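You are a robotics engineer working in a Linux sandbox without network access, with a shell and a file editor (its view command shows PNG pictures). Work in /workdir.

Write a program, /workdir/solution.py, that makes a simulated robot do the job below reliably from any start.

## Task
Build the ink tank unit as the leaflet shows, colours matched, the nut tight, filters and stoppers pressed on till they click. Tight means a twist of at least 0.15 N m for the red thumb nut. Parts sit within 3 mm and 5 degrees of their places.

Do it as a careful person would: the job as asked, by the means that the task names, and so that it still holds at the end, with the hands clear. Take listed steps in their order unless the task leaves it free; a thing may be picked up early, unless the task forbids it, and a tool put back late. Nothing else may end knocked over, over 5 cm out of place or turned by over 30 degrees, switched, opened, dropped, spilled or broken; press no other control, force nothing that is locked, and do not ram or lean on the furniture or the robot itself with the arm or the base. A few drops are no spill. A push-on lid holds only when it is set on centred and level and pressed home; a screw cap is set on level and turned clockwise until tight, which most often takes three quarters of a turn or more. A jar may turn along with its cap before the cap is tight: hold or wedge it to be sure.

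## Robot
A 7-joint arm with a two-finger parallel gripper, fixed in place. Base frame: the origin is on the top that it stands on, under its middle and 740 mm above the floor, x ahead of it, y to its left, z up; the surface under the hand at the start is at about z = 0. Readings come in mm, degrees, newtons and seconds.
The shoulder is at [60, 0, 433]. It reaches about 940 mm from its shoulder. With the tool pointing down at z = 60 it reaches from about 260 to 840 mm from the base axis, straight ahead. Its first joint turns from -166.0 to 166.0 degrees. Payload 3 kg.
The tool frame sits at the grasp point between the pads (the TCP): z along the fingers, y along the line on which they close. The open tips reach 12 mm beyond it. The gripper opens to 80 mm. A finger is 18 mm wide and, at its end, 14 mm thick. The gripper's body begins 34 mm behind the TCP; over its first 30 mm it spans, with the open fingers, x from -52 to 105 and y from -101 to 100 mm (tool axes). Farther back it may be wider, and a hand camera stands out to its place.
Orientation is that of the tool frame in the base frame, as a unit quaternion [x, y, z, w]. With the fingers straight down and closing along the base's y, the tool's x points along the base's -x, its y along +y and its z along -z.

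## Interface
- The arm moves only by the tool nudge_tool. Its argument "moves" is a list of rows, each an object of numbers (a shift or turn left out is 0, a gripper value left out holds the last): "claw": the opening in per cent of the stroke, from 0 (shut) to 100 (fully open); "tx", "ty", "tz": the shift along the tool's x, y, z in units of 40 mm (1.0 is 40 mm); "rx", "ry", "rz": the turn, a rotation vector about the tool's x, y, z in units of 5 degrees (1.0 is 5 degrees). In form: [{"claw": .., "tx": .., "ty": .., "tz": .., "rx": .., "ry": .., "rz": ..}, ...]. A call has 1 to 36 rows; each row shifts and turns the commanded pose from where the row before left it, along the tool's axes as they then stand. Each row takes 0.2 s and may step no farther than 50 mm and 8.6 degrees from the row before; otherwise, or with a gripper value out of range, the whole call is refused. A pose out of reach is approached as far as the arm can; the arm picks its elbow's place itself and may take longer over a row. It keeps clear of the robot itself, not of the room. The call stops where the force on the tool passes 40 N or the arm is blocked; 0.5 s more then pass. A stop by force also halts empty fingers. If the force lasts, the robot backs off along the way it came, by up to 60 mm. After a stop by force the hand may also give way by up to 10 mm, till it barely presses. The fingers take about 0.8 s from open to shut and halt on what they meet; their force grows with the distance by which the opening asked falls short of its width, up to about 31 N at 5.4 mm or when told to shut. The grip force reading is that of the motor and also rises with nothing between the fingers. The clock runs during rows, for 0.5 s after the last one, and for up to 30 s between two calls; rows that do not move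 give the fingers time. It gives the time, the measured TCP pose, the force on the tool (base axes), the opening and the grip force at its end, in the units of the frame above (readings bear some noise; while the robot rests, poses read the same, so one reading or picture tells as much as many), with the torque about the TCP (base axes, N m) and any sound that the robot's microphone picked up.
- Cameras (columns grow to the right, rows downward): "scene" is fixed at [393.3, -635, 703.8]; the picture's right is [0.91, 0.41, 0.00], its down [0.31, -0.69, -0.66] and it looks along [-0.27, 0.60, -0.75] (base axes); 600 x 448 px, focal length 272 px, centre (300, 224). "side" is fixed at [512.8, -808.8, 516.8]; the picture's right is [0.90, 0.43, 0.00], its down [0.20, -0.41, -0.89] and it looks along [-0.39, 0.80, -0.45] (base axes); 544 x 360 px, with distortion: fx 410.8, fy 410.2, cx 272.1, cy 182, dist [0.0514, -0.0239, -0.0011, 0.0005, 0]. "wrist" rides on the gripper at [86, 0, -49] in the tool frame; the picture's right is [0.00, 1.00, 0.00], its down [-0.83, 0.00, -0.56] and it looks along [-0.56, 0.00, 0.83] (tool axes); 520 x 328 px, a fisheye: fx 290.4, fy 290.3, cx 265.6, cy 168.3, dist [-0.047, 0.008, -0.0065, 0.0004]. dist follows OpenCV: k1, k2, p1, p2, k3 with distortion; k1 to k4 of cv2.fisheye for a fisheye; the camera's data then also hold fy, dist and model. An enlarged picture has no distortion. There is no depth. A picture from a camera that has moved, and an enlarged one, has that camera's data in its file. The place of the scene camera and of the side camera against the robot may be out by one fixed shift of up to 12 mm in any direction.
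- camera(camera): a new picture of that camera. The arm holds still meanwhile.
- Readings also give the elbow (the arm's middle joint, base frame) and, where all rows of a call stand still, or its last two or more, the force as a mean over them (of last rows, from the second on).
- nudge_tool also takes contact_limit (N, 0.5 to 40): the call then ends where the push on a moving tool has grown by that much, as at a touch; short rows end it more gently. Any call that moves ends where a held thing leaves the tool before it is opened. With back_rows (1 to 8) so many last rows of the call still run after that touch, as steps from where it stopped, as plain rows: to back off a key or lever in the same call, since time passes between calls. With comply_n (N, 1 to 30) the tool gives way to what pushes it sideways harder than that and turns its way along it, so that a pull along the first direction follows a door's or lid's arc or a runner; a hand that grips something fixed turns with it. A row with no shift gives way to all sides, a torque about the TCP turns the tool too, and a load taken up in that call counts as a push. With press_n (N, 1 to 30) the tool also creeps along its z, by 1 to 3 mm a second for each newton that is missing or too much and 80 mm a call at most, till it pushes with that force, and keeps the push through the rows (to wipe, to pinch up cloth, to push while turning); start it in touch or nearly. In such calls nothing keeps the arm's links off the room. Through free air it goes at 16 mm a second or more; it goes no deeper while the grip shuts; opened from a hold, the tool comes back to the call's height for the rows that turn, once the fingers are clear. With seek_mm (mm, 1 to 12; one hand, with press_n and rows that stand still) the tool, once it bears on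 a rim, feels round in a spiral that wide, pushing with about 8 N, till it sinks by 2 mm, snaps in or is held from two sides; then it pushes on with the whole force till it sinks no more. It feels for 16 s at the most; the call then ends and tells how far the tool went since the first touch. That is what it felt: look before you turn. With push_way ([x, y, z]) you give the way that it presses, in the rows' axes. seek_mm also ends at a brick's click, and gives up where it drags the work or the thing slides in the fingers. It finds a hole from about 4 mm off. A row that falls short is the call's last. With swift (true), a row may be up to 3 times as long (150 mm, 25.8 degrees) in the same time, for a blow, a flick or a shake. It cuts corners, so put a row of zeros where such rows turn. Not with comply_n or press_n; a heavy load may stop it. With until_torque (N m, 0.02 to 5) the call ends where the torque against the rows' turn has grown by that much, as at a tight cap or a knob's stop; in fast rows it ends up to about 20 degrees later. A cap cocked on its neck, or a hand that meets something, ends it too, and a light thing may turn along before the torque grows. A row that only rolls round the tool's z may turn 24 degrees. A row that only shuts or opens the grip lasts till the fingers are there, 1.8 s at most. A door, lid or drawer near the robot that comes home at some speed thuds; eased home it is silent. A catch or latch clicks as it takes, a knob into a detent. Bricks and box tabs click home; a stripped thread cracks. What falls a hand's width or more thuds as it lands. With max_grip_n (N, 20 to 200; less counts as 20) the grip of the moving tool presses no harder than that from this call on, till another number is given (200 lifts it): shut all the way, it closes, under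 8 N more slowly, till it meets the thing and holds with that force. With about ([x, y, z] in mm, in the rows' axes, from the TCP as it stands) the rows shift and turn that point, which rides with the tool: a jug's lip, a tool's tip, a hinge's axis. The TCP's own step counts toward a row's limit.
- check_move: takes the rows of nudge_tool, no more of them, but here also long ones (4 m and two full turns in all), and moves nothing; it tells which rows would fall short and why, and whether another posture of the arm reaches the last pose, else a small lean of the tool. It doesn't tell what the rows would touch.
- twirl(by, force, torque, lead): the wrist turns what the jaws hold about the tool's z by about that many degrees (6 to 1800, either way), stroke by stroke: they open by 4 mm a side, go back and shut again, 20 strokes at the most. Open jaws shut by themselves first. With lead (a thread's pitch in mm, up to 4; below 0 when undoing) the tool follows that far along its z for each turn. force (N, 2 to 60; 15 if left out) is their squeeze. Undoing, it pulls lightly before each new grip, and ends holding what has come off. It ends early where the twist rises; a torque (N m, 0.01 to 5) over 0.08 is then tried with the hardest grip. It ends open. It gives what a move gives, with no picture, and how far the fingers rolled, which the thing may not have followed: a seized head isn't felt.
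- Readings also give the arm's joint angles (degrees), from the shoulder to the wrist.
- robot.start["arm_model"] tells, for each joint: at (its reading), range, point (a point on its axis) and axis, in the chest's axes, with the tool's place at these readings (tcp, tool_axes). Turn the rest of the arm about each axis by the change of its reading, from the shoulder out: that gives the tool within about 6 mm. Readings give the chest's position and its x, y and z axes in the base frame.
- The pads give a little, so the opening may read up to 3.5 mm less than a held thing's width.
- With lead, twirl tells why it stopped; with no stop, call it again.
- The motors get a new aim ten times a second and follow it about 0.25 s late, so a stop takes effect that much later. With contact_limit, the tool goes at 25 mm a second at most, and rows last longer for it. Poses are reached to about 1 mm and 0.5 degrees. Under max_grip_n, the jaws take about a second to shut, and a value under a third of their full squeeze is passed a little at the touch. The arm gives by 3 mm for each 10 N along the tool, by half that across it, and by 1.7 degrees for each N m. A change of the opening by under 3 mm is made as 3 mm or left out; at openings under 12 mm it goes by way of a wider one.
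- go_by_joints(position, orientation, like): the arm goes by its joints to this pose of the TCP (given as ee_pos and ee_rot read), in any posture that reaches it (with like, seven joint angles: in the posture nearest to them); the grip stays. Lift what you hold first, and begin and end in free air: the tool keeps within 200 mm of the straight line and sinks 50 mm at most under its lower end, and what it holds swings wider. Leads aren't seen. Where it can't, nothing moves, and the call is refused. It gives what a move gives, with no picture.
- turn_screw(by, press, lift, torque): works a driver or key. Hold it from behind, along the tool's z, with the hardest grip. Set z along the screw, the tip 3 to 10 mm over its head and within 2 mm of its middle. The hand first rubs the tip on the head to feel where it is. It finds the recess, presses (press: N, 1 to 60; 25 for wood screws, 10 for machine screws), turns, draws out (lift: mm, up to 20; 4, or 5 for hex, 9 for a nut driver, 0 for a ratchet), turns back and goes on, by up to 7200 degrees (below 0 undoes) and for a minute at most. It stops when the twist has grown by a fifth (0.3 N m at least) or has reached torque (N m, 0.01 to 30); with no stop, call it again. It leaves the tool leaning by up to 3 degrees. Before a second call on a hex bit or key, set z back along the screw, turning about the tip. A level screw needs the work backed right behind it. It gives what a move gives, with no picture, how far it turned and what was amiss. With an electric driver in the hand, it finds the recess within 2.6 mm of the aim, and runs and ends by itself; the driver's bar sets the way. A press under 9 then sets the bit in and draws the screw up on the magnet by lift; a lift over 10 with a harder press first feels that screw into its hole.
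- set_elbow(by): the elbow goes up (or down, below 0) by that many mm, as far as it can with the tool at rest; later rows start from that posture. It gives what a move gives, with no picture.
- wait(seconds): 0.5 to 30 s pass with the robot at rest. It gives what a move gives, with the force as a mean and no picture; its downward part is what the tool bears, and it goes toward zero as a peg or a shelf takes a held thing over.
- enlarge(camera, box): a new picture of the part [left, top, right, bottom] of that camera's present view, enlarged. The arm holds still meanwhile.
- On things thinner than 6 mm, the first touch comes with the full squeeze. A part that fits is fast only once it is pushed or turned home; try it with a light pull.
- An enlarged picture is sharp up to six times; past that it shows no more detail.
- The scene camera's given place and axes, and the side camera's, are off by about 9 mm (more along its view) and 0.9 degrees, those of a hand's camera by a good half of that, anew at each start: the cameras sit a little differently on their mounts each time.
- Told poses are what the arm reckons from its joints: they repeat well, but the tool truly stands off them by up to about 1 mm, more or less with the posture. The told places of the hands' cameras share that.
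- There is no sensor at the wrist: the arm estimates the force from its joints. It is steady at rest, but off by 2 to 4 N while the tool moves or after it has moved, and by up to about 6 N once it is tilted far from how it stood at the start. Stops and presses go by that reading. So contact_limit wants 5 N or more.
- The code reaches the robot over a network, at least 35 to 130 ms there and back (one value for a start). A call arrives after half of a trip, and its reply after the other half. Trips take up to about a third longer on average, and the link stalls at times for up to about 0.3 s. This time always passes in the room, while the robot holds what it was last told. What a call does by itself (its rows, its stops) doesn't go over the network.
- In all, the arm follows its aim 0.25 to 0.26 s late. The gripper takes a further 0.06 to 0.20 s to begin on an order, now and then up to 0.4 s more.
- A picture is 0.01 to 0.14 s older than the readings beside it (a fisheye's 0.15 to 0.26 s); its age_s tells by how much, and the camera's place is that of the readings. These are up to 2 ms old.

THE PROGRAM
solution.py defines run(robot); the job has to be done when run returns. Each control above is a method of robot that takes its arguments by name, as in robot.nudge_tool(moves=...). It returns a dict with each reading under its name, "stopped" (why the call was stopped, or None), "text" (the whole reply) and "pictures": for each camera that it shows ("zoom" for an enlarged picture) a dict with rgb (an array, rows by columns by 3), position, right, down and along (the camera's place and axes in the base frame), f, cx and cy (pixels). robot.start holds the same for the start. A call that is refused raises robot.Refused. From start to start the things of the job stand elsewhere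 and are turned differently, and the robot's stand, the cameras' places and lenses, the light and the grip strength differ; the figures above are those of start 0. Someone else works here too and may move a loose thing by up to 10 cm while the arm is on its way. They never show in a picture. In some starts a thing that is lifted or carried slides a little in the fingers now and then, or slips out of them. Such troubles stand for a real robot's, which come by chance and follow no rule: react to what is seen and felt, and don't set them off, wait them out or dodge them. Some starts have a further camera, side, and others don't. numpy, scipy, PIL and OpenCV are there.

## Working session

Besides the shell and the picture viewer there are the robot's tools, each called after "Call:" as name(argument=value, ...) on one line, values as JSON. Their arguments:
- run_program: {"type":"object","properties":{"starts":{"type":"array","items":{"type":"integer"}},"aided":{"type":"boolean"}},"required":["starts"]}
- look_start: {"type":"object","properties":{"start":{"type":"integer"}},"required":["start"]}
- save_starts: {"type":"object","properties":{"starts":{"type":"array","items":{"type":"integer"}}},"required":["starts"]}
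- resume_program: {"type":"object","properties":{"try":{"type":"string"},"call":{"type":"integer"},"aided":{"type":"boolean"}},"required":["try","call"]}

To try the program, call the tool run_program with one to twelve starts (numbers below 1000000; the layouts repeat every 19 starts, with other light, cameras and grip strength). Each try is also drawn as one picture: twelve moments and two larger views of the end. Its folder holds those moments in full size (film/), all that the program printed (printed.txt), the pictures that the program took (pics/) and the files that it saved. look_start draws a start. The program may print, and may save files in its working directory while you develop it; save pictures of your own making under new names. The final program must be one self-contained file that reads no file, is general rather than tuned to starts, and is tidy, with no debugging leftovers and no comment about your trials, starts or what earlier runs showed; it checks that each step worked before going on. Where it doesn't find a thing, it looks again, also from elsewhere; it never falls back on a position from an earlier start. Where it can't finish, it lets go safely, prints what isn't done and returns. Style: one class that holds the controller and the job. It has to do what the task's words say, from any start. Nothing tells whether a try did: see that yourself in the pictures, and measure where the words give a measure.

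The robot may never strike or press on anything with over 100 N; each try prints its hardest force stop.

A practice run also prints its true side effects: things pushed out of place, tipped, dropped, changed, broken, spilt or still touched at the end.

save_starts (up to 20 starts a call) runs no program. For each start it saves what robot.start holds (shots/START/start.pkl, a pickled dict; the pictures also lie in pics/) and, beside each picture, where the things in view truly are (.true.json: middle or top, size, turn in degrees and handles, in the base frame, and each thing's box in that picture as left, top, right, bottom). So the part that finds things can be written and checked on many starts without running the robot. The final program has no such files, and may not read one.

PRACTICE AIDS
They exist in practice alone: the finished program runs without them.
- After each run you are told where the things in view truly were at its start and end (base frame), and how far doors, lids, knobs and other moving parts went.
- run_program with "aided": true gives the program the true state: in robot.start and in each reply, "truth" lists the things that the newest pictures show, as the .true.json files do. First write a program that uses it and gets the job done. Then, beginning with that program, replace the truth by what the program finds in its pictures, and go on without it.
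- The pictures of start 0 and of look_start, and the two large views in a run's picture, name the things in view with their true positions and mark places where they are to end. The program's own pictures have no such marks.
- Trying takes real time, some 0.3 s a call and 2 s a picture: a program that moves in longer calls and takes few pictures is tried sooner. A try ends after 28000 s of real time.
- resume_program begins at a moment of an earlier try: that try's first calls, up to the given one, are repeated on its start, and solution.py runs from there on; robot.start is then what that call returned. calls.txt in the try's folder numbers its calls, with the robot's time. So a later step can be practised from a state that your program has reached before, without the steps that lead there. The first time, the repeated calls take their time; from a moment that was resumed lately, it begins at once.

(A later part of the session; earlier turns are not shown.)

```bash
cd /workdir && cp dev/solution_050.py solution.py && cat src/a_head.py src/b_shapes.py
```

```text
"""Builds the ink tank unit: tanks, clamp bar, thumb nut, air filters, stoppers.

Lengths are in mm, angles in degrees, poses are 4 x 4 matrices in the base frame.
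"""
from contextlib import suppress
from functools import lru_cache
from itertools import chain, compress, islice, product
from types import SimpleNamespace

import cv2
import numpy as np
from scipy.spatial import ConvexHull
from scipy.spatial.transform import Rotation

COLOURS = ("cyan", "magenta", "yellow", "black")
HUES = {"magenta": -4.0, "red": 38.0, "wood": 66.0, "lit wood": 66.0, "yellow": 85.0, "cyan": 217.0}

# The unit, in the holder's frame: x along the row of bays, y to the back, z up from the table.
BAY_X = dict(zip(COLOURS, (-77.8, -32.0, 32.0, 77.8)))
BAY_HALF, BAY_WALL, BAY_FLOOR, BAY_RIM = (20.5, 25.6), (2.5, 2.9), 10.0, 33.5
POST_TOP, STUD_TOP, THREAD_PITCH = 80.5, 105.0, 1.0
TANK_HALF, TANK_HEIGHT, TANK_ROUND, PORT_HEIGHT = (20.0, 25.0), 75.0, 2.0, 8.0
PORT_Y = {"stopper": -16.0, "filter": 16.0}
BAR_HALF, BAR_HOLE = (100.0, 6.5, 5.0), 3.7
LEAFLET_WIDTH, LEAFLET_RUN, LEAFLET_TOP, LEAFLET_DEPTH = 420.0, 135.0, 265.0, 193.0
TABLE, CUPBOARD = 0.3, 760.0

# The trays: the tanks' tray has two rests for the bar, the fittings' rack has rings and pegs (radius, top, y).
TRAY_HALF, TRAY_RIM, TRAY_FLOOR, RIM_TOP, WOOD_TOP = (144.8, 154.8), 4.6, 6.3, 10.3, 14.3
BAR_RESTS, REST_HALF = ((-20.0, 40.0), (-20.0, -80.0)), (18.0, 5.0)
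RACK_ROWS, RACK_X = ((10.0, WOOD_TOP, -100.0), (2.5, 12.3, -35.0)), (-90.0, -30.0, 30.0, 90.0)

# Turned parts, from their lower end up: radius, foot, top, chamfer at the foot and at the top.
TURNED = {
    "stopper": ((4.7, 0.0, 6.5, 1.2, 0.0), (8.0, 6.5, 19.5, 0.3, 1.5)),
    "filter": ((6.2, 0.0, 9.0, 0.5, 0.0), (8.5, 9.0, 19.0, 1.0, 1.0), (2.8, 19.0, 25.0, 0.0, 0.3)),
    "nut": ((12.3, 0.0, 15.0, 0.6, 0.6),),
}
MIDDLE = {"stopper": 11.0, "filter": 13.0, "nut": 7.5, "tank": 37.5, "holder": 15.0,
          "bar": 0.0, "leaflet": 0.0, "fingers": 0.0, "tray": 10.0, "rack": 10.0}

# For the search in pictures: its steps for each kind of thing, and the points that it goes by if not the middle.
GRAIN = {"stopper": 2.0, "filter": 2.0, "nut": 2.5, "bar": 3.0, "holder": 3.0, "tank": 4.0,
         "leaflet": 10.0, "fingers": 1.5, "tray": 3.0, "rack": 3.0}
YAW_STEP = {"bar": 3, "leaflet": 3, "holder": 4, "tank": 15}
ANCHOR = {"holder": (BAY_X["magenta"], -36.0, 9.8), "leaflet": (0.0, 0.0, 0.0)}

# For a close look at each kind of thing: the camera's distance and the picture's span.
CLOSE_UP = {"stopper": (210, 90), "filter": (210, 90), "nut": (210, 90), "tank": (250, 170), "bar": (270, 270),
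            "holder": (300, 290)}
# The share of an outline that must show for a thing to count as seen.
SEEN = 0.5
# How a thing may rest: as it was laid out, also fallen over, or leaning steeply on something.
LAID_OUT, FALLEN, LEANING = range(3)

# For each kind of part: the heights along it at which the pads may take it, how far above its seat
# it first meets the unit, and the height above its seat from which it is sighted in.
GRIP_AT = {"stopper": (13, 15, 17, 19), "filter": (14, 16, 18, 20), "nut": (11.3,), "tank": (66, 71), "bar": (1,)}
ENTRY = {"stopper": 6.5, "filter": 8.0, "nut": 10.0, "tank": 23.5, "bar": 20.0}
HOVER = {"stopper": 35.0, "filter": 35.0, "nut": 40.0, "tank": 100.0, "bar": 55.0}

# Where the whole unit is taken to slide it: the bays' cross walls, else the stud or the nut (width, heights).
WALL_X, STUD_HANDLE, NUT_HANDLE = (54.9, 99.5), (6.0, (97, 105, 109)), (26.0, (106, 109))
# How far a tray may be slid from its place to make room for the hand.
TRAY_PLAY = 38.0

# Pushes in newtons, and the nut's twist in newton metres.
TOUCH, SLIDE, DRAG, TIGHT = 7.0, 25.0, 5.0, 0.25
PRESS = {"stopper": 28.0, "filter": 28.0, "nut": 6.0, "tank": 12.0, "bar": 10.0}

# How many goes a part gets (one that ends in a slip counts a fifth), and how many may fail in a row.
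MOST_TRIES, MOST_TROUBLES = 12, 25

# The hand, in the tool's frame.
PAD_Z, PAD_HALF, FINGER_TIP, CAMERA_SLANT = 3.3, (8.7, 8.0), 11.8, 34.0
PITCHES = (-26, -14, 0, 14, 28, 38, 44, 48, 52)
SLACK, RELEASE, APPROACH, SIGHT_GAP = 8.0, 4.0, 40.0, 40.0


def pose(shift=(0, 0, 0), turn=(0, 0, 0)):
    """A pose from a shift and a rotation vector."""
    matrix = np.eye(4)
    matrix[:3, :3] = Rotation.from_rotvec(turn, degrees=True).as_matrix()
    matrix[:3, 3] = shift
    return matrix


def turn_of(matrix):
    """The rotation vector of a pose or of a stack of poses."""
    return Rotation.from_matrix(matrix[..., :3, :3]).as_rotvec(degrees=True)


def carry(matrix, points):
    """Points given in a pose's frame, in the frame that the pose is given in."""
    return np.asarray(points, float) @ matrix[:3, :3].T + matrix[:3, 3]


def unit(vector):
    vector = np.asarray(vector, float)
    return vector / (np.linalg.norm(vector, axis=-1, keepdims=True) + 1e-12)


def heading(vector):
    return np.degrees(np.arctan2(vector[1], vector[0]))


def raised(matrix, by):
    return pose((0, 0, by)) @ matrix


def backed(tool, by):
    return tool @ pose((0, 0, -by))


def lean_of(grip):
    """How far from straight down the tool points when the part that it holds stands upright."""
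    return np.degrees(np.arccos(np.clip(-grip[2, 2], -1, 1)))


def swung(matrix, start, end, about):
    """The pose turned about a point by the least turn that takes one direction to another."""
    axis = np.cross(start, end)
    angle = np.degrees(np.arctan2(np.linalg.norm(axis), np.dot(start, end)))
    return pose(about, angle * unit(axis)) @ pose(-np.asarray(about)) @ matrix


def spun(matrix, step):
    """The pose turned about its own z by all multiples of the step."""
    return np.array([matrix @ pose(turn=(0, 0, angle)) for angle in range(0, 360, step)])


def hand_pose(place, yaw, pitch=0.0, roll=0.0):
    """The tool pointing down, its camera trailing the heading yaw; pitch raises the camera, roll tips it aside."""
    return pose(place, (0, 0, yaw)) @ pose(turn=(roll, 0, 0)) @ pose(turn=(0, 180 + pitch, 0))


def on_tray(frame, point, margin=0.0):
    return np.all(np.abs(carry(np.linalg.inv(frame), point)[:2]) < np.add(TRAY_HALF, margin))


def turns(axis, angles):
    """Rotation matrices about one axis, for an array of angles."""
    skew, angles = np.cross(np.eye(3), axis), np.radians(angles)[..., None, None]
    return np.eye(3) + np.sin(angles) * skew + (1 - np.cos(angles)) * (skew @ skew)


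def turned(matrices, vectors):
    return (matrices @ np.asarray(vectors)[..., None])[..., 0]


def angle_about(axis, start, end):
    """The turn about the axis that takes start towards end."""
    return np.degrees(np.arctan2(np.cross(start, end) @ axis, np.sum(start * end, -1) - (start @ axis) * (end @ axis)))


def two_angles(outer, inner, start, end, branch):
    """The turns about two square axes that take start to end (nan: none); branch is 1 or -1."""
    a, b = (end @ outer)[..., None], (start @ inner)[..., None]
    left = np.sum(start * start, -1, keepdims=True) - a * a - b * b
    c = branch * np.sqrt(np.where(left < -0.01, np.nan, np.abs(left)))
    between = a * outer + b * inner + c * np.cross(outer, inner)
    return angle_about(outer, between, end), angle_about(inner, start, between)


def box(low, high, frame=None, pad=0.0):
    """A box as its middle's pose and its half sizes."""
    low, high = np.array(low, float), np.array(high, float)
    middle = pose((low + high) / 2)
    return (middle if frame is None else frame @ middle), np.abs(high - low) / 2 + pad


def drum(radius, foot, top, frame, pad=0.0, sides=8):
    """Boxes that together make a prism round a cylinder."""
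    x, y = (radius + pad) * np.array((1, np.tan(np.pi / sides)))
    return [box((-x, -y, foot - pad), (x, y, top + pad), frame @ pose(turn=(0, 0, 360 * side / sides)))
            for side in range(sides // 2)]


def corners(boxes):
    signs = np.array([(x, y, z) for x in (-1, 1) for y in (-1, 1) for z in (-1, 1)])
    return np.vstack([carry(frame, signs * half) for frame, half in boxes])


def box_gaps(frames, halves, others, most=40.0):
    """Least gap, up to `most`, between each of N sets of moving boxes and the other boxes."""
    gaps = np.full(len(frames), most)
    if not others or not len(frames):
        return gaps
    if len(frames) > 32:
        return np.concatenate([box_gaps(part, halves, others, most) for part in np.array_split(frames, 2)])
    fixed, sizes = np.array([b[0] for b in others]), np.array([b[1] for b in others])
    spans = np.einsum("naij,aj->nai", np.abs(frames[..., :3, :3]), halves) + most
    extents = np.einsum("bij,bj->bi", np.abs(fixed[:, :3, :3]), sizes)
    middles = frames[..., :3, 3]
    near = np.all((fixed[:, :3, 3] - extents < (middles + spans).max(axis=(0, 1)))
                  & (fixed[:, :3, 3] + extents > (middles - spans).min(axis=(0, 1))), axis=1)
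    fixed, sizes, extents = fixed[near], sizes[near], extents[near]
    offset = middles[:, :, None] - fixed[:, :3, 3]
    n, a, b = np.nonzero(np.all(np.abs(offset) < spans[:, :, None] + extents, axis=3))
    offset = np.einsum("pji,pj->pi", fixed[b, :3, :3], offset[n, a, b])
    own = np.einsum("pji,pjk->pki", fixed[b, :3, :3], frames[n, a, :3, :3])
    square = np.broadcast_to(np.eye(3), own.shape)
    crossed = np.cross(square[:, :, None], own[:, None]).reshape(-1, 9, 3)
    axes = unit(np.concatenate([square, own, crossed], axis=1))
    apart = (np.abs(axes @ offset[..., None]) - np.abs(axes) @ sizes[b][..., None]
             - np.abs(axes @ own.transpose(0, 2, 1)) @ halves[a][..., None])[..., 0]
    apart[np.linalg.norm(axes, axis=2) < 0.5] = -np.inf
    np.minimum.at(gaps, n, apart.max(axis=1, initial=-np.inf))
    return gaps


def hidden(eye, points, boxes):
    """Which points lie in or behind one of the boxes, seen from the eye."""
    if len(points) > 500:
        return np.concatenate([hidden(eye, part, boxes) for part in np.array_split(points, 2)])
    frames, halves = np.array([b[0] for b in boxes]), np.array([b[1] for b in boxes])
    start = np.einsum("bji,bj->bi", frames[:, :3, :3], eye - frames[:, :3, 3])[:, None]
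    rays = (points - eye) @ frames[:, :3, :3] + 1e-9
    low, high = (-halves[:, None] - start) / rays, (halves[:, None] - start) / rays
    enter, leave = np.minimum(low, high).max(axis=2), np.maximum(low, high).min(axis=2)
    return np.any((0 < enter) & (enter < np.minimum(leave, 1)), axis=0)


def pierced(eye, points, planes, depth):
    """Which rays from the eye through the points enter a convex solid before `depth` times their length."""
    rates = (points - eye) @ planes[:, :3].T + 1e-9
    cuts = -(planes[:, :3] @ eye + planes[:, 3] + 0.1) / rates
    return np.where(rates < 0, cuts, 0).max(axis=1) < np.where(rates > 0, cuts, depth).min(axis=1).clip(max=depth)


def ring(radius, height, y=0.0):
    angles = np.radians(np.arange(0, 360, 15))
    return np.column_stack([radius * np.cos(angles), y + radius * np.sin(angles), np.full(24, height)])


@lru_cache(maxsize=None)
def skin_of(kind):
    """Points all over a turned part."""
    return np.vstack([ring(radius, height) for radius, foot, top, _, _ in TURNED[kind]
                      for height in np.linspace(foot, top, 9)])


def on_axis(heights):
    return [(0, 0, height) for height in heights]


def solid(tone, points):
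    """A convex piece of a thing that shows in a tone."""
    points = np.array(list(points), float)
    return SimpleNamespace(tone=tone, points=points, planes=np.unique(ConvexHull(points).equations.round(5), axis=0))


def patch(tone, points, facing):
    """A flat piece that shows from one side."""
    return SimpleNamespace(tone=tone, points=np.array(list(points), float), planes=None, facing=unit(facing))


def lathed(tone, radius, foot, top, lower=0.0, upper=0.0, y=0.0):
    return solid(tone, np.vstack([ring(radius - lower, foot, y), ring(radius, foot + lower, y),
                                  ring(radius, top - upper, y), ring(radius - upper, top, y)]))


def rounded(tone, half, height, radius):
    """A block with rounded edges."""
    signs = np.array(list(product((-1, 1), repeat=3)))
    core = signs * (np.array((*half, height / 2)) - radius) + (0, 0, height / 2)
    return solid(tone, (core[:, None] + signs[:, None] * radius * unit(signs[1:] > 0)).reshape(-1, 3))


def woodwork(kind):
    """A tray's wooden blocks, by two corners each, and its wooden cylinders, as x, y, radius and top."""
    (x, y), rests = TRAY_HALF, BAR_RESTS * (kind == "tray")
    blocks = [((side * x, -y, 0), (side * (x - TRAY_RIM), y, RIM_TOP)) for side in (-1, 1)]
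    blocks += [((-x, side * y, 0), (x, side * (y - TRAY_RIM), RIM_TOP)) for side in (-1, 1)]
    blocks += [((*np.subtract(rest, REST_HALF), 0), (*np.add(rest, REST_HALF), WOOD_TOP)) for rest in rests]
    return blocks, [(x, y, radius, top) for x in RACK_X * (kind == "rack") for radius, top, y in RACK_ROWS]


@lru_cache(maxsize=None)
def pieces(kind, colour):
    """What a thing looks like."""
    up, down, front = (0, 0, 1), (0, 0, -1), (0, -1, 0)
    if kind == "nut":
        return [lathed(colour, *TURNED[kind][0]), patch("dark", ring(3, 15), up), patch("dark", ring(3, 0), down)]
    if kind in TURNED:
        tones = ("white", colour, "white") if kind == "filter" else (colour, colour)
        return [lathed(tone, *part) for tone, part in zip(tones, TURNED[kind])]
    if kind == "bar":
        x, y, z = BAR_HALF
        if colour == "flanks":
            return [patch("white", product((0.5 - x, x - 0.5), [side * y], (0.1 - z, z - 0.1)), (0, side, 0))
                    for side in (-1, 1)]
        return [patch("white", product((0.5 - x, x - 0.5), (0.1 - y, y - 0.1), [z]), up),
                patch("dark", ring(BAR_HOLE, z), up)]
    if kind == "fingers":
        x, back, tip, inner = 8.65, -4.5, 10.7, SIGHT_GAP / 2
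        return [part for side in (-1, 1) for part in (
            patch("black", product([x], (side * inner, side * (inner + 9.33)), (back, tip)), (1, 0, 0)),
            patch("white", product([x], (side * (inner + 9.33), side * (inner + 14.2)), (back, tip)), (1, 0, 0)),
            patch("black", product((-x, x), (side * inner, side * (inner + 8.2)), [back]), (0, 0, -1)))]
    if colour == "wood":
        blocks, cylinders = woodwork(kind)
        tops = [product((low[0], high[0]), (low[1], high[1]), [high[2]]) for low, high in blocks]
        tops += [ring(radius, top, y) + (x, 0, 0) for x, y, radius, top in cylinders]
        return [patch("lit wood", points, up) for points in tops]
    if kind == "leaflet":
        edges = ((0, 2), (LEAFLET_RUN, LEAFLET_TOP))
        return [patch("white", [(side * LEAFLET_WIDTH / 2, *edge) for side in (-1, 1) for edge in edges],
                      (0, -LEAFLET_TOP, LEAFLET_RUN))]
    if kind == "tank":
        top, face = TANK_HEIGHT + PORT_HEIGHT, [(0.5 - half, half - 0.5) for half in TANK_HALF]
        return [rounded(colour, TANK_HALF, TANK_HEIGHT, TANK_ROUND),
                patch("edge", product(*face, [TANK_HEIGHT - 0.5]), up), patch("edge", product(*face, [0.5]), down),
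                lathed("edge", 7.5, TANK_HEIGHT, top, 0, 0.5, PORT_Y["stopper"]),
                lathed("edge", 3.0, TANK_HEIGHT, top, 0, 0.7, PORT_Y["filter"]),
                patch("dark", ring(4.9, top, PORT_Y["stopper"]), up),
                patch("white", product((-13, 13), [-TANK_HALF[1] - 0.1], (33, 68)), front)]
    x, y = np.add(BAY_HALF, BAY_WALL)
    found = [rounded("black", (115, 45), 9.2, 1.5),
             lathed("dark", 5, 8, POST_TOP), lathed("dark", 3, POST_TOP, STUD_TOP, 0, 1)]
    for side in (-1, 1):
        ends = side * (BAY_X["yellow"] - x), side * (BAY_X["black"] + x)
        found += [solid(None, product(ends, (-y, y), (8, BAY_RIM))),
                  patch("white", product(ends, (-y, y), [BAY_RIM]), up)]
    for tone, middle in BAY_X.items():
        mouth = product((middle - BAY_HALF[0], middle + BAY_HALF[0]), (-BAY_HALF[1], BAY_HALF[1]), [BAY_RIM])
        found.append(patch("dark", mouth, up))
        found.append(patch(tone, product((middle - 17, middle + 17), [-y - 0.2], (16, 29)), front))
        if tone in HUES:
            found.append(patch(tone, product((middle - 17, middle + 17), (-41, -30.7), [9.8]), up))
    return found


def toppled(thing, frame):
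    """Whether a thing is the bar and lies on its flank."""
    return thing.kind == "bar" and bool(abs(frame[2, 1]) > 0.7)


def guise(thing, frame):
    """What a thing shows by: its colour, but a stopper on its tank only by edges and a toppled bar by its flanks."""
    if thing.kind == "stopper" and thing.begun:
        return "edge"
    return "flanks" if toppled(thing, frame) else thing.colour


def chroma(logs):
    """The colour of pixels, given by the logarithms of red, green and blue, as complex numbers."""
    return logs @ np.array([0.707 + 0.408j, -0.707 + 0.408j, -0.816j], np.complex64)


def toned(logs, tone):
    """How strongly pixels show a tone."""
    if tone in HUES:
        along = chroma(logs) * np.exp(-1j * np.radians(HUES[tone])).astype(np.complex64)
        return 0.5 * (np.maximum(along.real - 2 * np.abs(along.imag), 0) + (tone == "lit wood") * toned(logs, "white"))
    return logs @ np.full(3, 1 / 3 if tone == "white" else -1 / 3, np.float32)


def eye_of(picture):
    """A picture's camera as a pose: x to the right, y down, z along the view."""
    eye = pose(picture["position"])
    eye[:3, :3] = Rotation.from_matrix(np.array([picture[key] for key in ("right", "down", "along")]).T).as_matrix()
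    return eye


def project(view, points):
    """Pixels and depths of points."""
    local = (points - view.eye[:3, 3]) @ view.eye[:3, :3]
    return view.centre + view.f * local[..., :2] / np.maximum(local[..., 2:], 1), local[..., 2]


def on_plane(view, pixels, height):
    """The points at a height that pixels show."""
    rays = (pixels - view.centre) @ view.eye[:3, :2].T + view.f * view.eye[:3, 2]
    return view.eye[:3, 3] + rays * (height - view.eye[2, 3]) / np.minimum(rays[..., 2:], -1)


def in_picture(view, pixels, margin=4):
    return np.all((pixels >= margin) & (pixels < np.array(view.logs.shape[1::-1]) - margin), axis=-1)


def outline(view, thing, frame, spacing):
    """Points on the contours that a thing shows at a pose: places, pixels, outward normals and tones."""
    eye, parts = carry(np.linalg.inv(frame), view.eye[:3, 3]), pieces(thing.kind, guise(thing, frame))
    places, normals, tones = [np.zeros((0, 3))], [np.zeros((0, 2))], []
    for part in parts:
        if part.tone is None or part.planes is None and unit(eye - part.points.mean(axis=0)) @ part.facing < 0.17:
            continue
        pixels, depths = project(view, carry(frame, part.points))
        if depths.min() < 2:
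            continue
        loop = cv2.convexHull(pixels.astype(np.float32), returnPoints=False)[:, 0]
        sides = part.points[np.roll(loop, -1)] - part.points[loop]
        lengths = np.linalg.norm(pixels[np.roll(loop, -1)] - pixels[loop], axis=1) * depths.mean() / view.f + 1e-9
        count = int(np.clip(lengths.sum() / spacing, 10, 150))
        along = (np.arange(count) + 0.5) / count * lengths.sum()
        side = np.searchsorted(np.cumsum(lengths), along)
        share = 1 - (np.cumsum(lengths)[side] - along) / lengths[side]
        points = part.points[loop[side]] + sides[side] * share[:, None]
        keep = np.ones(count, bool)
        for other in parts:
            if other is not part and other.planes is not None:
                keep &= ~pierced(eye, points, other.planes, 9.0 if other.tone == part.tone in COLOURS else 1.0)
        places.append(carry(frame, points[keep]))
        normals.append(unit(pixels[np.roll(loop, -1)] - pixels[loop])[side[keep], ::-1] * (1, -1))
        tones += [part.tone] * keep.sum()
    places = np.vstack(places)
    return SimpleNamespace(places=places, pixels=project(view, places)[0], normals=np.vstack(normals),
                           tones=np.array(tones, str))


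def contrasts(view, contour, shifts, width):
    """How well the tones inside and outside a contour agree with the picture, for each shift of it (-1 to 1)."""
    total, weight = np.zeros(len(shifts), np.float32), 1e-6
    for tone in set(contour.tones):
        key = tone, int(round(2 * np.log2(width)))
        if key not in view.blurred:
            image = toned(view.logs, tone)
            if tone in ("black", "white"):
                image = image - 1.5 * np.maximum(np.abs(chroma(view.logs)) - 0.2, 0)
            image = cv2.GaussianBlur(image, (0, 0), width / 2.5)
            view.blurred[key] = np.pad(image, 1, constant_values=np.nan)
        image, some = view.blurred[key], contour.tones == tone
        sides = []
        for way in (-width, width):
            grid = (shifts[:, None] + contour.pixels[some] + way * contour.normals[some] + 1.5).astype(np.int32)
            sides.append(image[grid[..., 1].clip(0, image.shape[0] - 1), grid[..., 0].clip(0, image.shape[1] - 1)])
        step = np.nan_to_num(sides[0] - sides[1])
        step = np.abs(step) if tone == "edge" else step
        total += np.mean(step / (np.abs(step) + 0.1), axis=1) * np.sqrt(some.sum())
        weight += np.sqrt(some.sum())
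    return total / weight


def edges(view, contour, reach):
    """For each contour point, how far out along its normal the best edge of its tone lies, and how strong it is."""
    steps = np.arange(-np.ceil(reach) - 3, np.ceil(reach) + 3.1, 0.5)
    grid = contour.pixels[:, None] + steps[:, None] * contour.normals[:, None]
    sideways = contour.normals[:, None, ::-1] * (1.5, -1.5)
    logs = sum(cv2.remap(view.logs, (grid + way * sideways).astype(np.float32), None, cv2.INTER_LINEAR,
                         borderMode=cv2.BORDER_REPLICATE) for way in (-1, 0, 1)) / 3
    slopes, steps = np.zeros((len(grid), len(steps) - 4)), steps[2:-2]
    for tone in set(contour.tones):
        some = contour.tones == tone
        profile = toned(logs[some], tone)
        slope = profile[:, :-4] - profile[:, 4:]
        slopes[some] = slope if tone in HUES else np.maximum(slope, -slope if tone == "edge" else -0.4 * slope)
    peaks = np.where((slopes > 0.02) & (slopes >= np.roll(slopes, 1, 1)) & (slopes > np.roll(slopes, -1, 1)), slopes, 0)
    neutral = np.isin(contour.tones, ("black", "white"))
    peaks[neutral] *= np.abs(chroma(logs[neutral, :-4])) < 0.45
    each = np.arange(len(grid))
    best = np.argmax(np.sqrt(peaks) * np.exp(-0.5 * (steps / reach) ** 2) * (np.abs(steps) <= reach), axis=1)
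    changes = np.exp(logs[:, :-4]) - np.exp(logs[:, 4:])
    weights = np.maximum(np.sum(changes * changes[each, best][:, None], axis=2), 1e-6) ** 3
    weights *= np.abs(steps - steps[best, None]) <= 2.5
    return weights @ steps / weights.sum(axis=1), np.minimum(peaks[each, best] / 0.06, 1)


def best_of(fits):
    return max(fits, key=lambda fit: fit.evidence)
```

```bash
cd /workdir && cat src/g_plan.py
```

```text
    # ------------------------------------------------------------------ planning

    def ways_down(self, tools, boxes, opening, rise, closed=None, load=(), spare=0.0, back=raised):
        """For tool poses that are come at from `rise` above or behind: the joints there and a cost (inf: barred)."""
        joints, costs = np.zeros((len(tools), 7)), np.full(len(tools), np.inf)
        gaps = np.where(self.clearance(tools, self.floors(), opening, closed, most=1.0) > 0, 8.0, 0.0)
        for lift in [height for height in (0, 4, 10, 20, 40, 70) if height < rise] + [rise]:
            free = gaps > 0
            gaps[free] = np.minimum(gaps[free], self.clearance(
                back(tools[free], lift), boxes, opening, None if lift else closed, load, most=8.0) - spare)
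        free = np.flatnonzero(gaps > 0)
        if len(free):
            joints[free], costs[free] = self.postures(tools[free], boxes, back(tools[free], rise))
            costs[free] += 6 / (gaps[free] + 1)
        return joints, costs

    def holds(self, kind, frame):
        """How the pads may close on a thing.

        Each hold has the direction, the thing's width that way, good places for the pads' middle,
        points of which they must cover one, and a cost.
        """
        if kind == "holder":
            width, heights = NUT_HANDLE if self.things["thumb nut"].begun else STUD_HANDLE
            walls = [(side * x, y, BAY_RIM + 1.5) for x in WALL_X for y in (6, 13) for side in (1, -1)]
            return [(frame[:3, 0], 3.5, walls, np.subtract(walls, (0, 0, 3)), 0)] + [
                (turn[:3, 1], width, on_axis(heights), on_axis((97, 103)), 4) for turn in spun(frame, 15)[:12]]
        if kind in ("tray", "rack"):
            shares = np.linspace(-0.8, 0.8, 9)
            rims = [np.array([np.insert([share, 1], axis, side) for side in (-1, 1) for share in shares])
                    * (*np.subtract(TRAY_HALF, TRAY_RIM / 2), RIM_TOP + 1) for axis in (0, 1)]
            return [(frame[:3, axis], TRAY_RIM, rim, rim, 0) for axis, rim in enumerate(rims)]
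        along = on_axis(GRIP_AT[kind])
        if kind == "tank":
            core = list(product((-12, 0, 12), (-17, -8, 0, 8, 17), range(11, 72, 5)))
            return [(frame[:3, axis], 2 * TANK_HALF[axis], along, core, 0) for axis in (1, 0)]
        if kind == "bar":
            return [(frame[:3, axis], 2 * BAR_HALF[axis], along, list(product((-9, 0, 9), (-2, 2), (-2, 2))), 0)
                    for axis in (1, 2)]
        (radius, foot, top, _, _), length = max(TURNED[kind]), TURNED[kind][-1][2]
        widest, ends = on_axis(np.linspace(foot + 1.5, top - 1.5, 6)), ring(min(TURNED[kind])[0] - 1.2, length / 2)
        if abs(frame[2, 2]) > 0.8:
            return [(turn[:3, 1], 2 * radius, along, widest, 0) for turn in spun(frame, 15)[:12]]
        return [(frame[:3, 1], 2 * radius, along, widest, 0),
                (frame[:3, 2], length, [(0, y, length / 2) for y in (0, -4, 4)], ends, 3)]

    def grasps(self, kind, frame, awkward=0):
        """Ways to take a part at a pose: the tool's pose, the part's pose in the shut hand, widths and a cost.

        The pads may meet it askew or rolled; as they shut they square it up, unless it is a turned part that lies.
        Awkward grasps go farther in that, and the most awkward ones take it anywhere, even with the pads' edges.
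        """
        floor, rolls = self.floor_at(frame[:3, 3]), (0, -10, 10, -20, 20)
        lying = bool(kind in TURNED and abs(frame[2, 2]) <= 0.8)
        if awkward:
            skews = list(product(range(-44, 45, 11) if lying else (0, -10, 10), rolls))
        else:
            skews = [(0, roll) for roll in rolls[:5 if kind == "bar" else 3 if lying else 1]]
            skews += [(-18, 0), (18, 0)] * lying
        found = []
        for normal, width, places, spots, penalty in self.holds(kind, frame):
            if abs(normal[2]) > 0.4:
                continue
            places = carry(frame, places)
            if awkward > 1:
                start, step = (carry(frame, (0, 0, 45)), 10) if kind == "tank" else (places[0], 4)
                places = [start + step * (way * unit(np.cross(normal, (0, 0, 1))) + (0, 0, up))
                          for way in (0, -1, 1, -2, 2, -3, 3) for up in range(3 + (kind == "tank"))]
            for side, pitch, (skew, roll) in product((90, -90), PITCHES, skews):
                hand = hand_pose((0, 0, 0), heading(normal) + side + skew, pitch, roll)
                span = width + 0.2 * (abs(skew) + abs(roll) * (kind not in TURNED))
                lowest = carry(hand, corners(self.hand_boxes(span + SLACK)[-6:]))[:, 2].min()
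                closing = normal if lying else hand[:3, 1] * np.sign(hand[:3, 1] @ normal)
                square = swung(np.eye(4), normal, closing, (0, 0, 0))
                for rank, place in enumerate(places):
                    tool = hand.copy()
                    tool[:3, 3], square[:3, 3] = place - PAD_Z * hand[:3, 2], place - square[:3, :3] @ place
                    rise = max(0.0, floor + 1.0 - lowest - tool[2, 3])
                    tool[2, 3] += rise
                    grip = np.linalg.solve(tool, square @ frame)
                    if kind in ("nut", "bar") and grip[2, 2] > 0:
                        grip = grip @ pose((0, 0, 2 * MIDDLE[kind]), (180, 0, 0))
                    bites = np.min(PAD_HALF - np.abs(carry(grip, spots) - (0, 0, PAD_Z))[:, ::2], axis=1)
                    bite = np.sort(bites)[-1 - min(abs(skew) // 11, 3) * lying]
                    if bite > (1.5 if awkward > 1 else 2.5):
                        cost = (penalty + rank / len(places) + abs(pitch) / 25 + abs(skew) / 5 + abs(roll) / 3
                                + rise / 8 + 20 / bite ** 2)
                        found.append(SimpleNamespace(tool=tool, grip=grip, width=width, span=span,
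                                                     opening=span + SLACK, cost=cost))
        return [self.snug(kind, grasp) for grasp in found] if awkward > 1 and lying else found

    @staticmethod
    def snug(kind, grasp):
        """A grasp of a turned part, with the fingers opened only just round what lies between them."""
        skin = carry(grasp.grip, skin_of(kind))
        between = skin[(np.abs(skin[:, 0]) < PAD_HALF[0] + 1.5) & (skin[:, 2] < FINGER_TIP + 1.5), 1]
        centring = pose((0, (between.min() + between.max()) / 2, 0))
        grasp.tool, grasp.grip = grasp.tool @ centring, np.linalg.solve(centring, grasp.grip)
        grasp.span = np.ceil(np.ptp(between))
        grasp.opening = grasp.span + 3
        return grasp

    def takes(self, thing, grasps):
        """Those of the grasps that the arm can make, cheapest first."""
        boxes, own = self.obstacles(thing), self.solids(thing.kind, thing.pose)
        if thing is self.holder:
            del own[1]  # the bays, which the fingers may enter
        for opening, width in {(grasp.opening, grasp.width) for grasp in grasps}:
            alike = [grasp for grasp in grasps if (grasp.opening, grasp.width) == (opening, width)]
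            tools = np.array([grasp.tool for grasp in alike])
            joints, costs = self.ways_down(tools, boxes, opening, APPROACH, closed=width)
            barred = costs == np.inf
            joints[barred], costs[barred] = self.ways_down(tools[barred], boxes, opening, APPROACH, closed=width,
                                                           back=backed)
            costs[self.clearance(tools, own, opening, most=2.0) < 0.8] = np.inf
            for grasp, above, cost, slanting in zip(alike, joints, costs, barred):
                repeats = sum(np.abs(grasp.tool[:3, :3] - tool[:3, :3]).max() < 0.2 for tool in thing.failed)
                grasp.joints, grasp.cost = above, grasp.cost + cost + 5 * repeats + 3 * slanting
                grasp.start = (backed if slanting else raised)(grasp.tool, APPROACH) if cost < np.inf else None
        return self.distinct(thing, [grasp for grasp in grasps if grasp.cost < np.inf])

    @staticmethod
    def distinct(thing, grasps):
        """The grasps, cheapest first, and only one of those that hold the part alike."""
        found = {}
        for grasp in sorted(grasps, key=lambda grasp: grasp.cost):
            key = grasp.grip[:3, 2 * (thing.kind in TURNED):] * (20, 20, 20, 1)[2 * (thing.kind in TURNED):]
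            found.setdefault(tuple(np.round(key).astype(int).ravel()), grasp)
        return list(found.values())

    def seat(self, thing):
        """The pose that a part has in the finished unit."""
        top = BAY_FLOOR + TANK_HEIGHT
        if thing.kind in PORT_Y:
            sunk = TANK_HEIGHT + PORT_HEIGHT - ENTRY[thing.kind]
            return self.things[f"{thing.colour} tank"].pose @ pose((0, PORT_Y[thing.kind], sunk))
        return self.holder.pose @ pose({"tank": (BAY_X.get(thing.colour, 0), 0, BAY_FLOOR),
                                        "bar": (0, 0, top + BAR_HALF[2]),
                                        "nut": (0, 0, top + 2 * BAR_HALF[2])}[thing.kind])

    @staticmethod
    def fit_grip(kind, grip):
        """Whether a part that lies so in the hand can be set in. A bar that is tilted up to the camera hides the unit."""
        if kind == "bar":
            return abs(grip[1, 1]) > 0.99 and lean_of(grip) < 25 and grip[0, 2] > -0.11
        if kind == "tank":
            return abs(grip[1, 1]) > 0.99 and lean_of(grip) < 47
        return abs(grip[1, 2]) < 0.1 and lean_of(grip) < (3 if kind == "nut" else 55)

    def twirl_costs(self, joints):
        """Costs of postures for turning the nut, which rolls the fifth and the last joint forward."""
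        return np.abs(joints[:, 6] - self.limits[6].mean() + 70) / 20 + np.maximum(joints[:, 4] - 60, 0) / 5

    def setting(self, thing, grip, width, spare=0.4):
        """The cheapest way to set a part, held so, into the unit: its turn on its seat, the joints above and a cost."""
        spins = spun(np.eye(4), {"tank": 360, "bar": 180, "nut": 20}.get(thing.kind, 10))
        joints, costs = self.ways_down(self.seat(thing) @ spins @ np.linalg.inv(grip), self.obstacles(thing),
                                       width + RELEASE, HOVER[thing.kind], closed=width - 2, spare=spare)
        if thing.kind == "nut":
            costs += self.twirl_costs(joints)
        return SimpleNamespace(spin=spins[costs.argmin()], joints=joints[costs.argmin()], cost=costs.min())

    def direct_take(self, thing):
        """The best grasp with which the part can go straight into the unit, or None."""
        best, least, floor = None, np.inf, np.inf
        grasps = [grasp for grasp in self.grasps(thing.kind, thing.pose) if self.fit_grip(thing.kind, grasp.grip)]
        for take in self.takes(thing, grasps)[:40]:
            if take.cost + min(floor, 8) - 2 < least:
                cost = self.setting(thing, take.grip, take.width).cost
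                floor = min(floor, cost)
                if take.cost + cost < least:
                    best, least = take, take.cost + cost
        return best

    def free_spots(self, thing):
        """Clear places on the table or in a tray, between the things that were found there."""
        radius = {"bar": 105, "tank": 42}.get(thing.kind, 32)
        grid = carry(self.holder.pose, list(product(range(-520, 521, 40), range(-280, 281, 40), [0])))
        spots = grid[[cv2.pointPolygonTest(self.known_ground, (x, y), True) > 25 for x, y, _ in grid]]
        frames = np.array([[pose(spot + (0, 0, 61))] for spot in spots])
        boxes = self.obstacles(thing) + self.solids("holder", self.holder.home)
        gaps = box_gaps(frames, np.array([(radius, radius, 60.0)]), boxes, most=50.0)
        chosen = []
        for index in np.argsort(np.linalg.norm(spots - self.middle(thing), axis=1) / 20 - gaps):
            apart = all(np.linalg.norm(spots[index] - spot) > 70 for spot in chosen)
            if apart and gaps[index] > -70 * (thing.kind == "bar"):
                chosen.append(spots[index])
        if not chosen:
            raise RuntimeError(f"I find no clear place for the {thing.name}")
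        return chosen[:12]

    def resting_poses(self, thing):
        """Sets of poses on clear places for a part, the best set first: upright, lying if it rolls, and as it lay.

        Each pose has a cost, which is low where the part can be taken so as to set it in, or else to stand it up.
        """
        spots, boxes, up = self.free_spots(thing), self.obstacles(thing), np.abs(thing.pose[2, :3]).argmax()
        flat = swung(thing.pose, thing.pose[:3, up] * thing.pose[2, up], (0, 0, 1), (0, 0, 0))
        for attitude in [np.eye(4)] + [pose(turn=(0, 90, 0))] * (thing.kind in TURNED) + [flat]:
            frame = pose(-self.middle(thing, attitude)) @ attitude
            frame = raised(frame, -corners(self.solids(thing.kind, frame))[:, 2].min())
            goals = np.array([turn @ frame for spot in spots
                              for turn in spun(pose((*spot[:2], self.floor_at(spot))), 20)])
            grasps = [grasp for grasp in self.grasps(thing.kind, goals[0]) if lean_of(grasp.grip) < 55]
            grasps = [grasp for grasp in self.distinct(thing, grasps)
                      if self.clearance(grasp.tool, self.floors(), grasp.opening, most=1.0)[0] > 0]
            fit = [grasp for grasp in grasps if self.fit_grip(thing.kind, grasp.grip)]
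            good = (grasp for grasp in fit[:20] if self.setting(thing, grasp.grip, grasp.width).cost < np.inf)
            costs = np.full(len(goals), 30.0)
            for grasp in list(islice(good, 3)) or (fit + grasps)[:1]:
                tools = goals @ np.linalg.inv(goals[0]) @ grasp.tool
                costs = np.minimum(costs, self.ways_down(tools, boxes, grasp.opening, APPROACH)[1])
            yield goals, costs + np.linalg.norm(goals[:, :2, 3] - self.middle(thing)[:2], axis=1) / 150

    def laying(self, thing, grip, width, goals, costs):
        """The cheapest way to put a part, held so, down at one of the goals: the tool's pose, the joints above, a cost.

        Where the hand needs the room, the part is let go a little tilted, or just off the floor if it is to lie.
        """
        if thing.kind in TURNED:
            grip = grip @ pose(turn=(0, 0, heading(grip[2])))
        load, boxes, lying = self.solids(thing.kind, grip, 3.0), self.obstacles(thing), bool(abs(goals[0][2, 2]) < 0.9)
        fingers = [(frame, half + 0.5) for frame, half in self.hand_boxes(width + SLACK)[-6:]]
        outermost = corners(self.solids(thing.kind, grip) + fingers * lying).T
        floors = goals[:, 2, 3] + (goals[:, 2, :3] @ corners(self.solids(thing.kind, np.eye(4))).T).min(axis=1)
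        tilts = (6, 9, 12, 15) + (22, 30) * lying
        for limit, tilt in product((25, np.inf), [0] + [way * tilt for tilt in tilts for way in (1, -1)]):
            tools = goals @ np.linalg.inv(grip) @ pose(turn=(0, tilt, 0))
            tools[:, 2, 3] = floors - (tools[:, 2, :3] @ outermost).min(axis=1)
            some = np.flatnonzero((tools[:, 2, 2] < -0.55) & (costs < limit))
            joints, extra = self.ways_down(tools[some], boxes, width + SLACK, APPROACH, load=load)
            extra += costs[some] + abs(tilt) / 2
            if extra.min(initial=np.inf) < np.inf:
                best = extra.argmin()
                return SimpleNamespace(tool=tools[some[best]], joints=joints[best], cost=extra[best])
        return None

    def roundabout_take(self, thing, awkward):
        """A grasp with which the part can be put down again so that it is better to take, or None."""
        takes, best, least = {}, None, np.inf
        for take in self.takes(thing, self.grasps(thing.kind, thing.pose, awkward)):
            takes.setdefault(tuple(np.round(20 * take.grip[:3, 2]).astype(int)), take)
        for goals, costs in self.resting_poses(thing) if takes else []:
            for take in takes.values():
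                laying = take.cost + 6 < least and self.laying(thing, take.grip, take.width, goals, costs)
                if laying and take.cost + laying.cost < least:
                    best, least = take, take.cost + laying.cost
            if best:
                break
        return best

    def cargo(self, carrier):
        """The parts that lie on a tray or sit in the unit."""
        return self.riders(carrier) + [part for part in self.things.values() if carrier.colour == "wood"
                                       and part.kind in ENTRY and on_tray(carrier.pose, self.middle(part))]

    def ease(self, thing, awkward=2):
        """A measure of how many ways there are to take a part, and how good they are."""
        return sum(take.cost ** -2 for take in self.takes(thing, self.grasps(thing.kind, thing.pose, awkward)))

    def dragging(self, bar):
        """The best way to drag the bar, under the edge of the shut fingers, towards where it can be taken, or None.

        A toppled bar is dragged crosswise from near its leading edge, which tips it back.
        """
        start, boxes, tipping, plans = bar.pose, self.obstacles(bar), toppled(bar, bar.pose), []
        crosswise = spun(pose(turn=(0, 0, heading(start[:3, 0]) + 90)), 180 if tipping else 30)
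        hands = np.array([turn @ hand_pose((0, 0, 0), 0, pitch) @ pose((np.sign(pitch) * PAD_HALF[0], 0, -FINGER_TIP))
                          for turn in crosswise for pitch in PITCHES if abs(pitch) > 20 * tipping])
        for way in crosswise[:, :3, 0]:
            steps, promise = np.array([pose(far * way) for far in range(0, 121, 5)]), 0.0
            free = np.logical_and.accumulate(self.clear_steps(bar, steps, 2.0))
            for index in [] if tipping else np.flatnonzero(free)[8::8]:
                bar.pose = steps[index] @ start
                promise = max(promise, self.ease(bar, 0) / index)
            bar.pose, shift = start, steps[4 if tipping else 8]
            if promise or tipping and free[2]:
                tools = pose(start[:3, 3] + (0, 0, BAR_HALF[2 - tipping]) + 2 * tipping * way) @ hands
                joints, costs = self.ways_down(tools, boxes, 0, APPROACH)
                costs += self.ways_down(shift @ tools, boxes, 0, APPROACH)[1] - 3 * np.log(promise or 1)
                plans += [SimpleNamespace(tool=tools[index], joints=joints[index], shift=shift, cost=costs[index])
                          for index in np.flatnonzero(costs < np.inf)]
        return min(plans, key=lambda plan: plan.cost, default=None)

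    def tray_shifts(self, thing):
        """Small shifts of a tray that would give the hand more room at a part on it or beside it, the best first."""
        found, start, least = [], thing.pose, 2 * self.ease(thing)
        for tray, turn in product(self.trays, spun(np.eye(4), 30)):
            before, cargo = tray.pose, self.cargo(tray)
            way = tray.home[:3, 3] + TRAY_PLAY * turn[:3, 0] - before[:3, 3]
            steps = np.array([pose(share * way) for share in np.linspace(0, 1, 21)])
            shift = steps[np.argmin(np.append(self.clear_steps(tray, steps), False)) - 1]
            if on_tray(before, self.middle(thing), 40) and np.linalg.norm(shift[:3, 3]) > 15:
                tray.pose, thing.pose = shift @ before, shift @ start if any(part is thing for part in cargo) else start
                found.append((self.ease(thing), tray, shift[:3, 3]))
                tray.pose, thing.pose = before, start
        return [option[1:] for option in sorted(found, key=lambda option: -option[0]) if option[0] > least]

    def clear_steps(self, thing, steps, graze=4.0):
        """After which of some moves, the first of them none, a thing is clear of those round it, but for a graze."""
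        frames, halves = (np.array(column) for column in zip(*self.solids(thing.kind, thing.pose)[:4]))
        gaps = box_gaps(steps[:, None] @ frames, halves, self.obstacles(thing, *self.cargo(thing)))
        return gaps > min(gaps[0], 0) - graze

    def way_up(self):
        """Tool poses that take the hand and its load up from where they are, round anything that overhangs them."""
        boxes, load, plans = self.obstacles(), self.load(), []
        least = min(self.clearance(self.tool, boxes, self.gap, load=load)[0] - 0.5, 2.0)
        for lift, far, angle in [(16, 0, 0)] + list(product((16, 2), (15, 25, 50, 75, 110), range(0, 360, 30))):
            aside = pose(turn=(0, 0, angle))[:3, 0] * far + (0, 0, 16)
            shifts = np.vstack([np.linspace((0, 0, lift), aside, 8), np.linspace(aside, aside + (0, 0, 110), 12)])
            tools = np.array([pose(shift) for shift in shifts]) @ self.tool
            gap = self.clearance(tools, boxes, self.gap, load=load).min()
            if any(gap <= plan[0] for plan in plans):
                continue
            stations = [pose(shift) @ self.tool
                        for shift in [(0, 0, lift), aside] * (far > 0) + [aside + (0, 0, APPROACH - 16)]]
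            rows = [row for start, end in zip([self.tool] + stations, stations)
                    for row in self.rows(end, 10.0, start=start)]
            if "fall short" not in self.robot.check_move(moves=rows)["text"]:
                plans.append((gap, stations))
                if gap > least:
                    break
        return plans[-1][1] if plans else []
```

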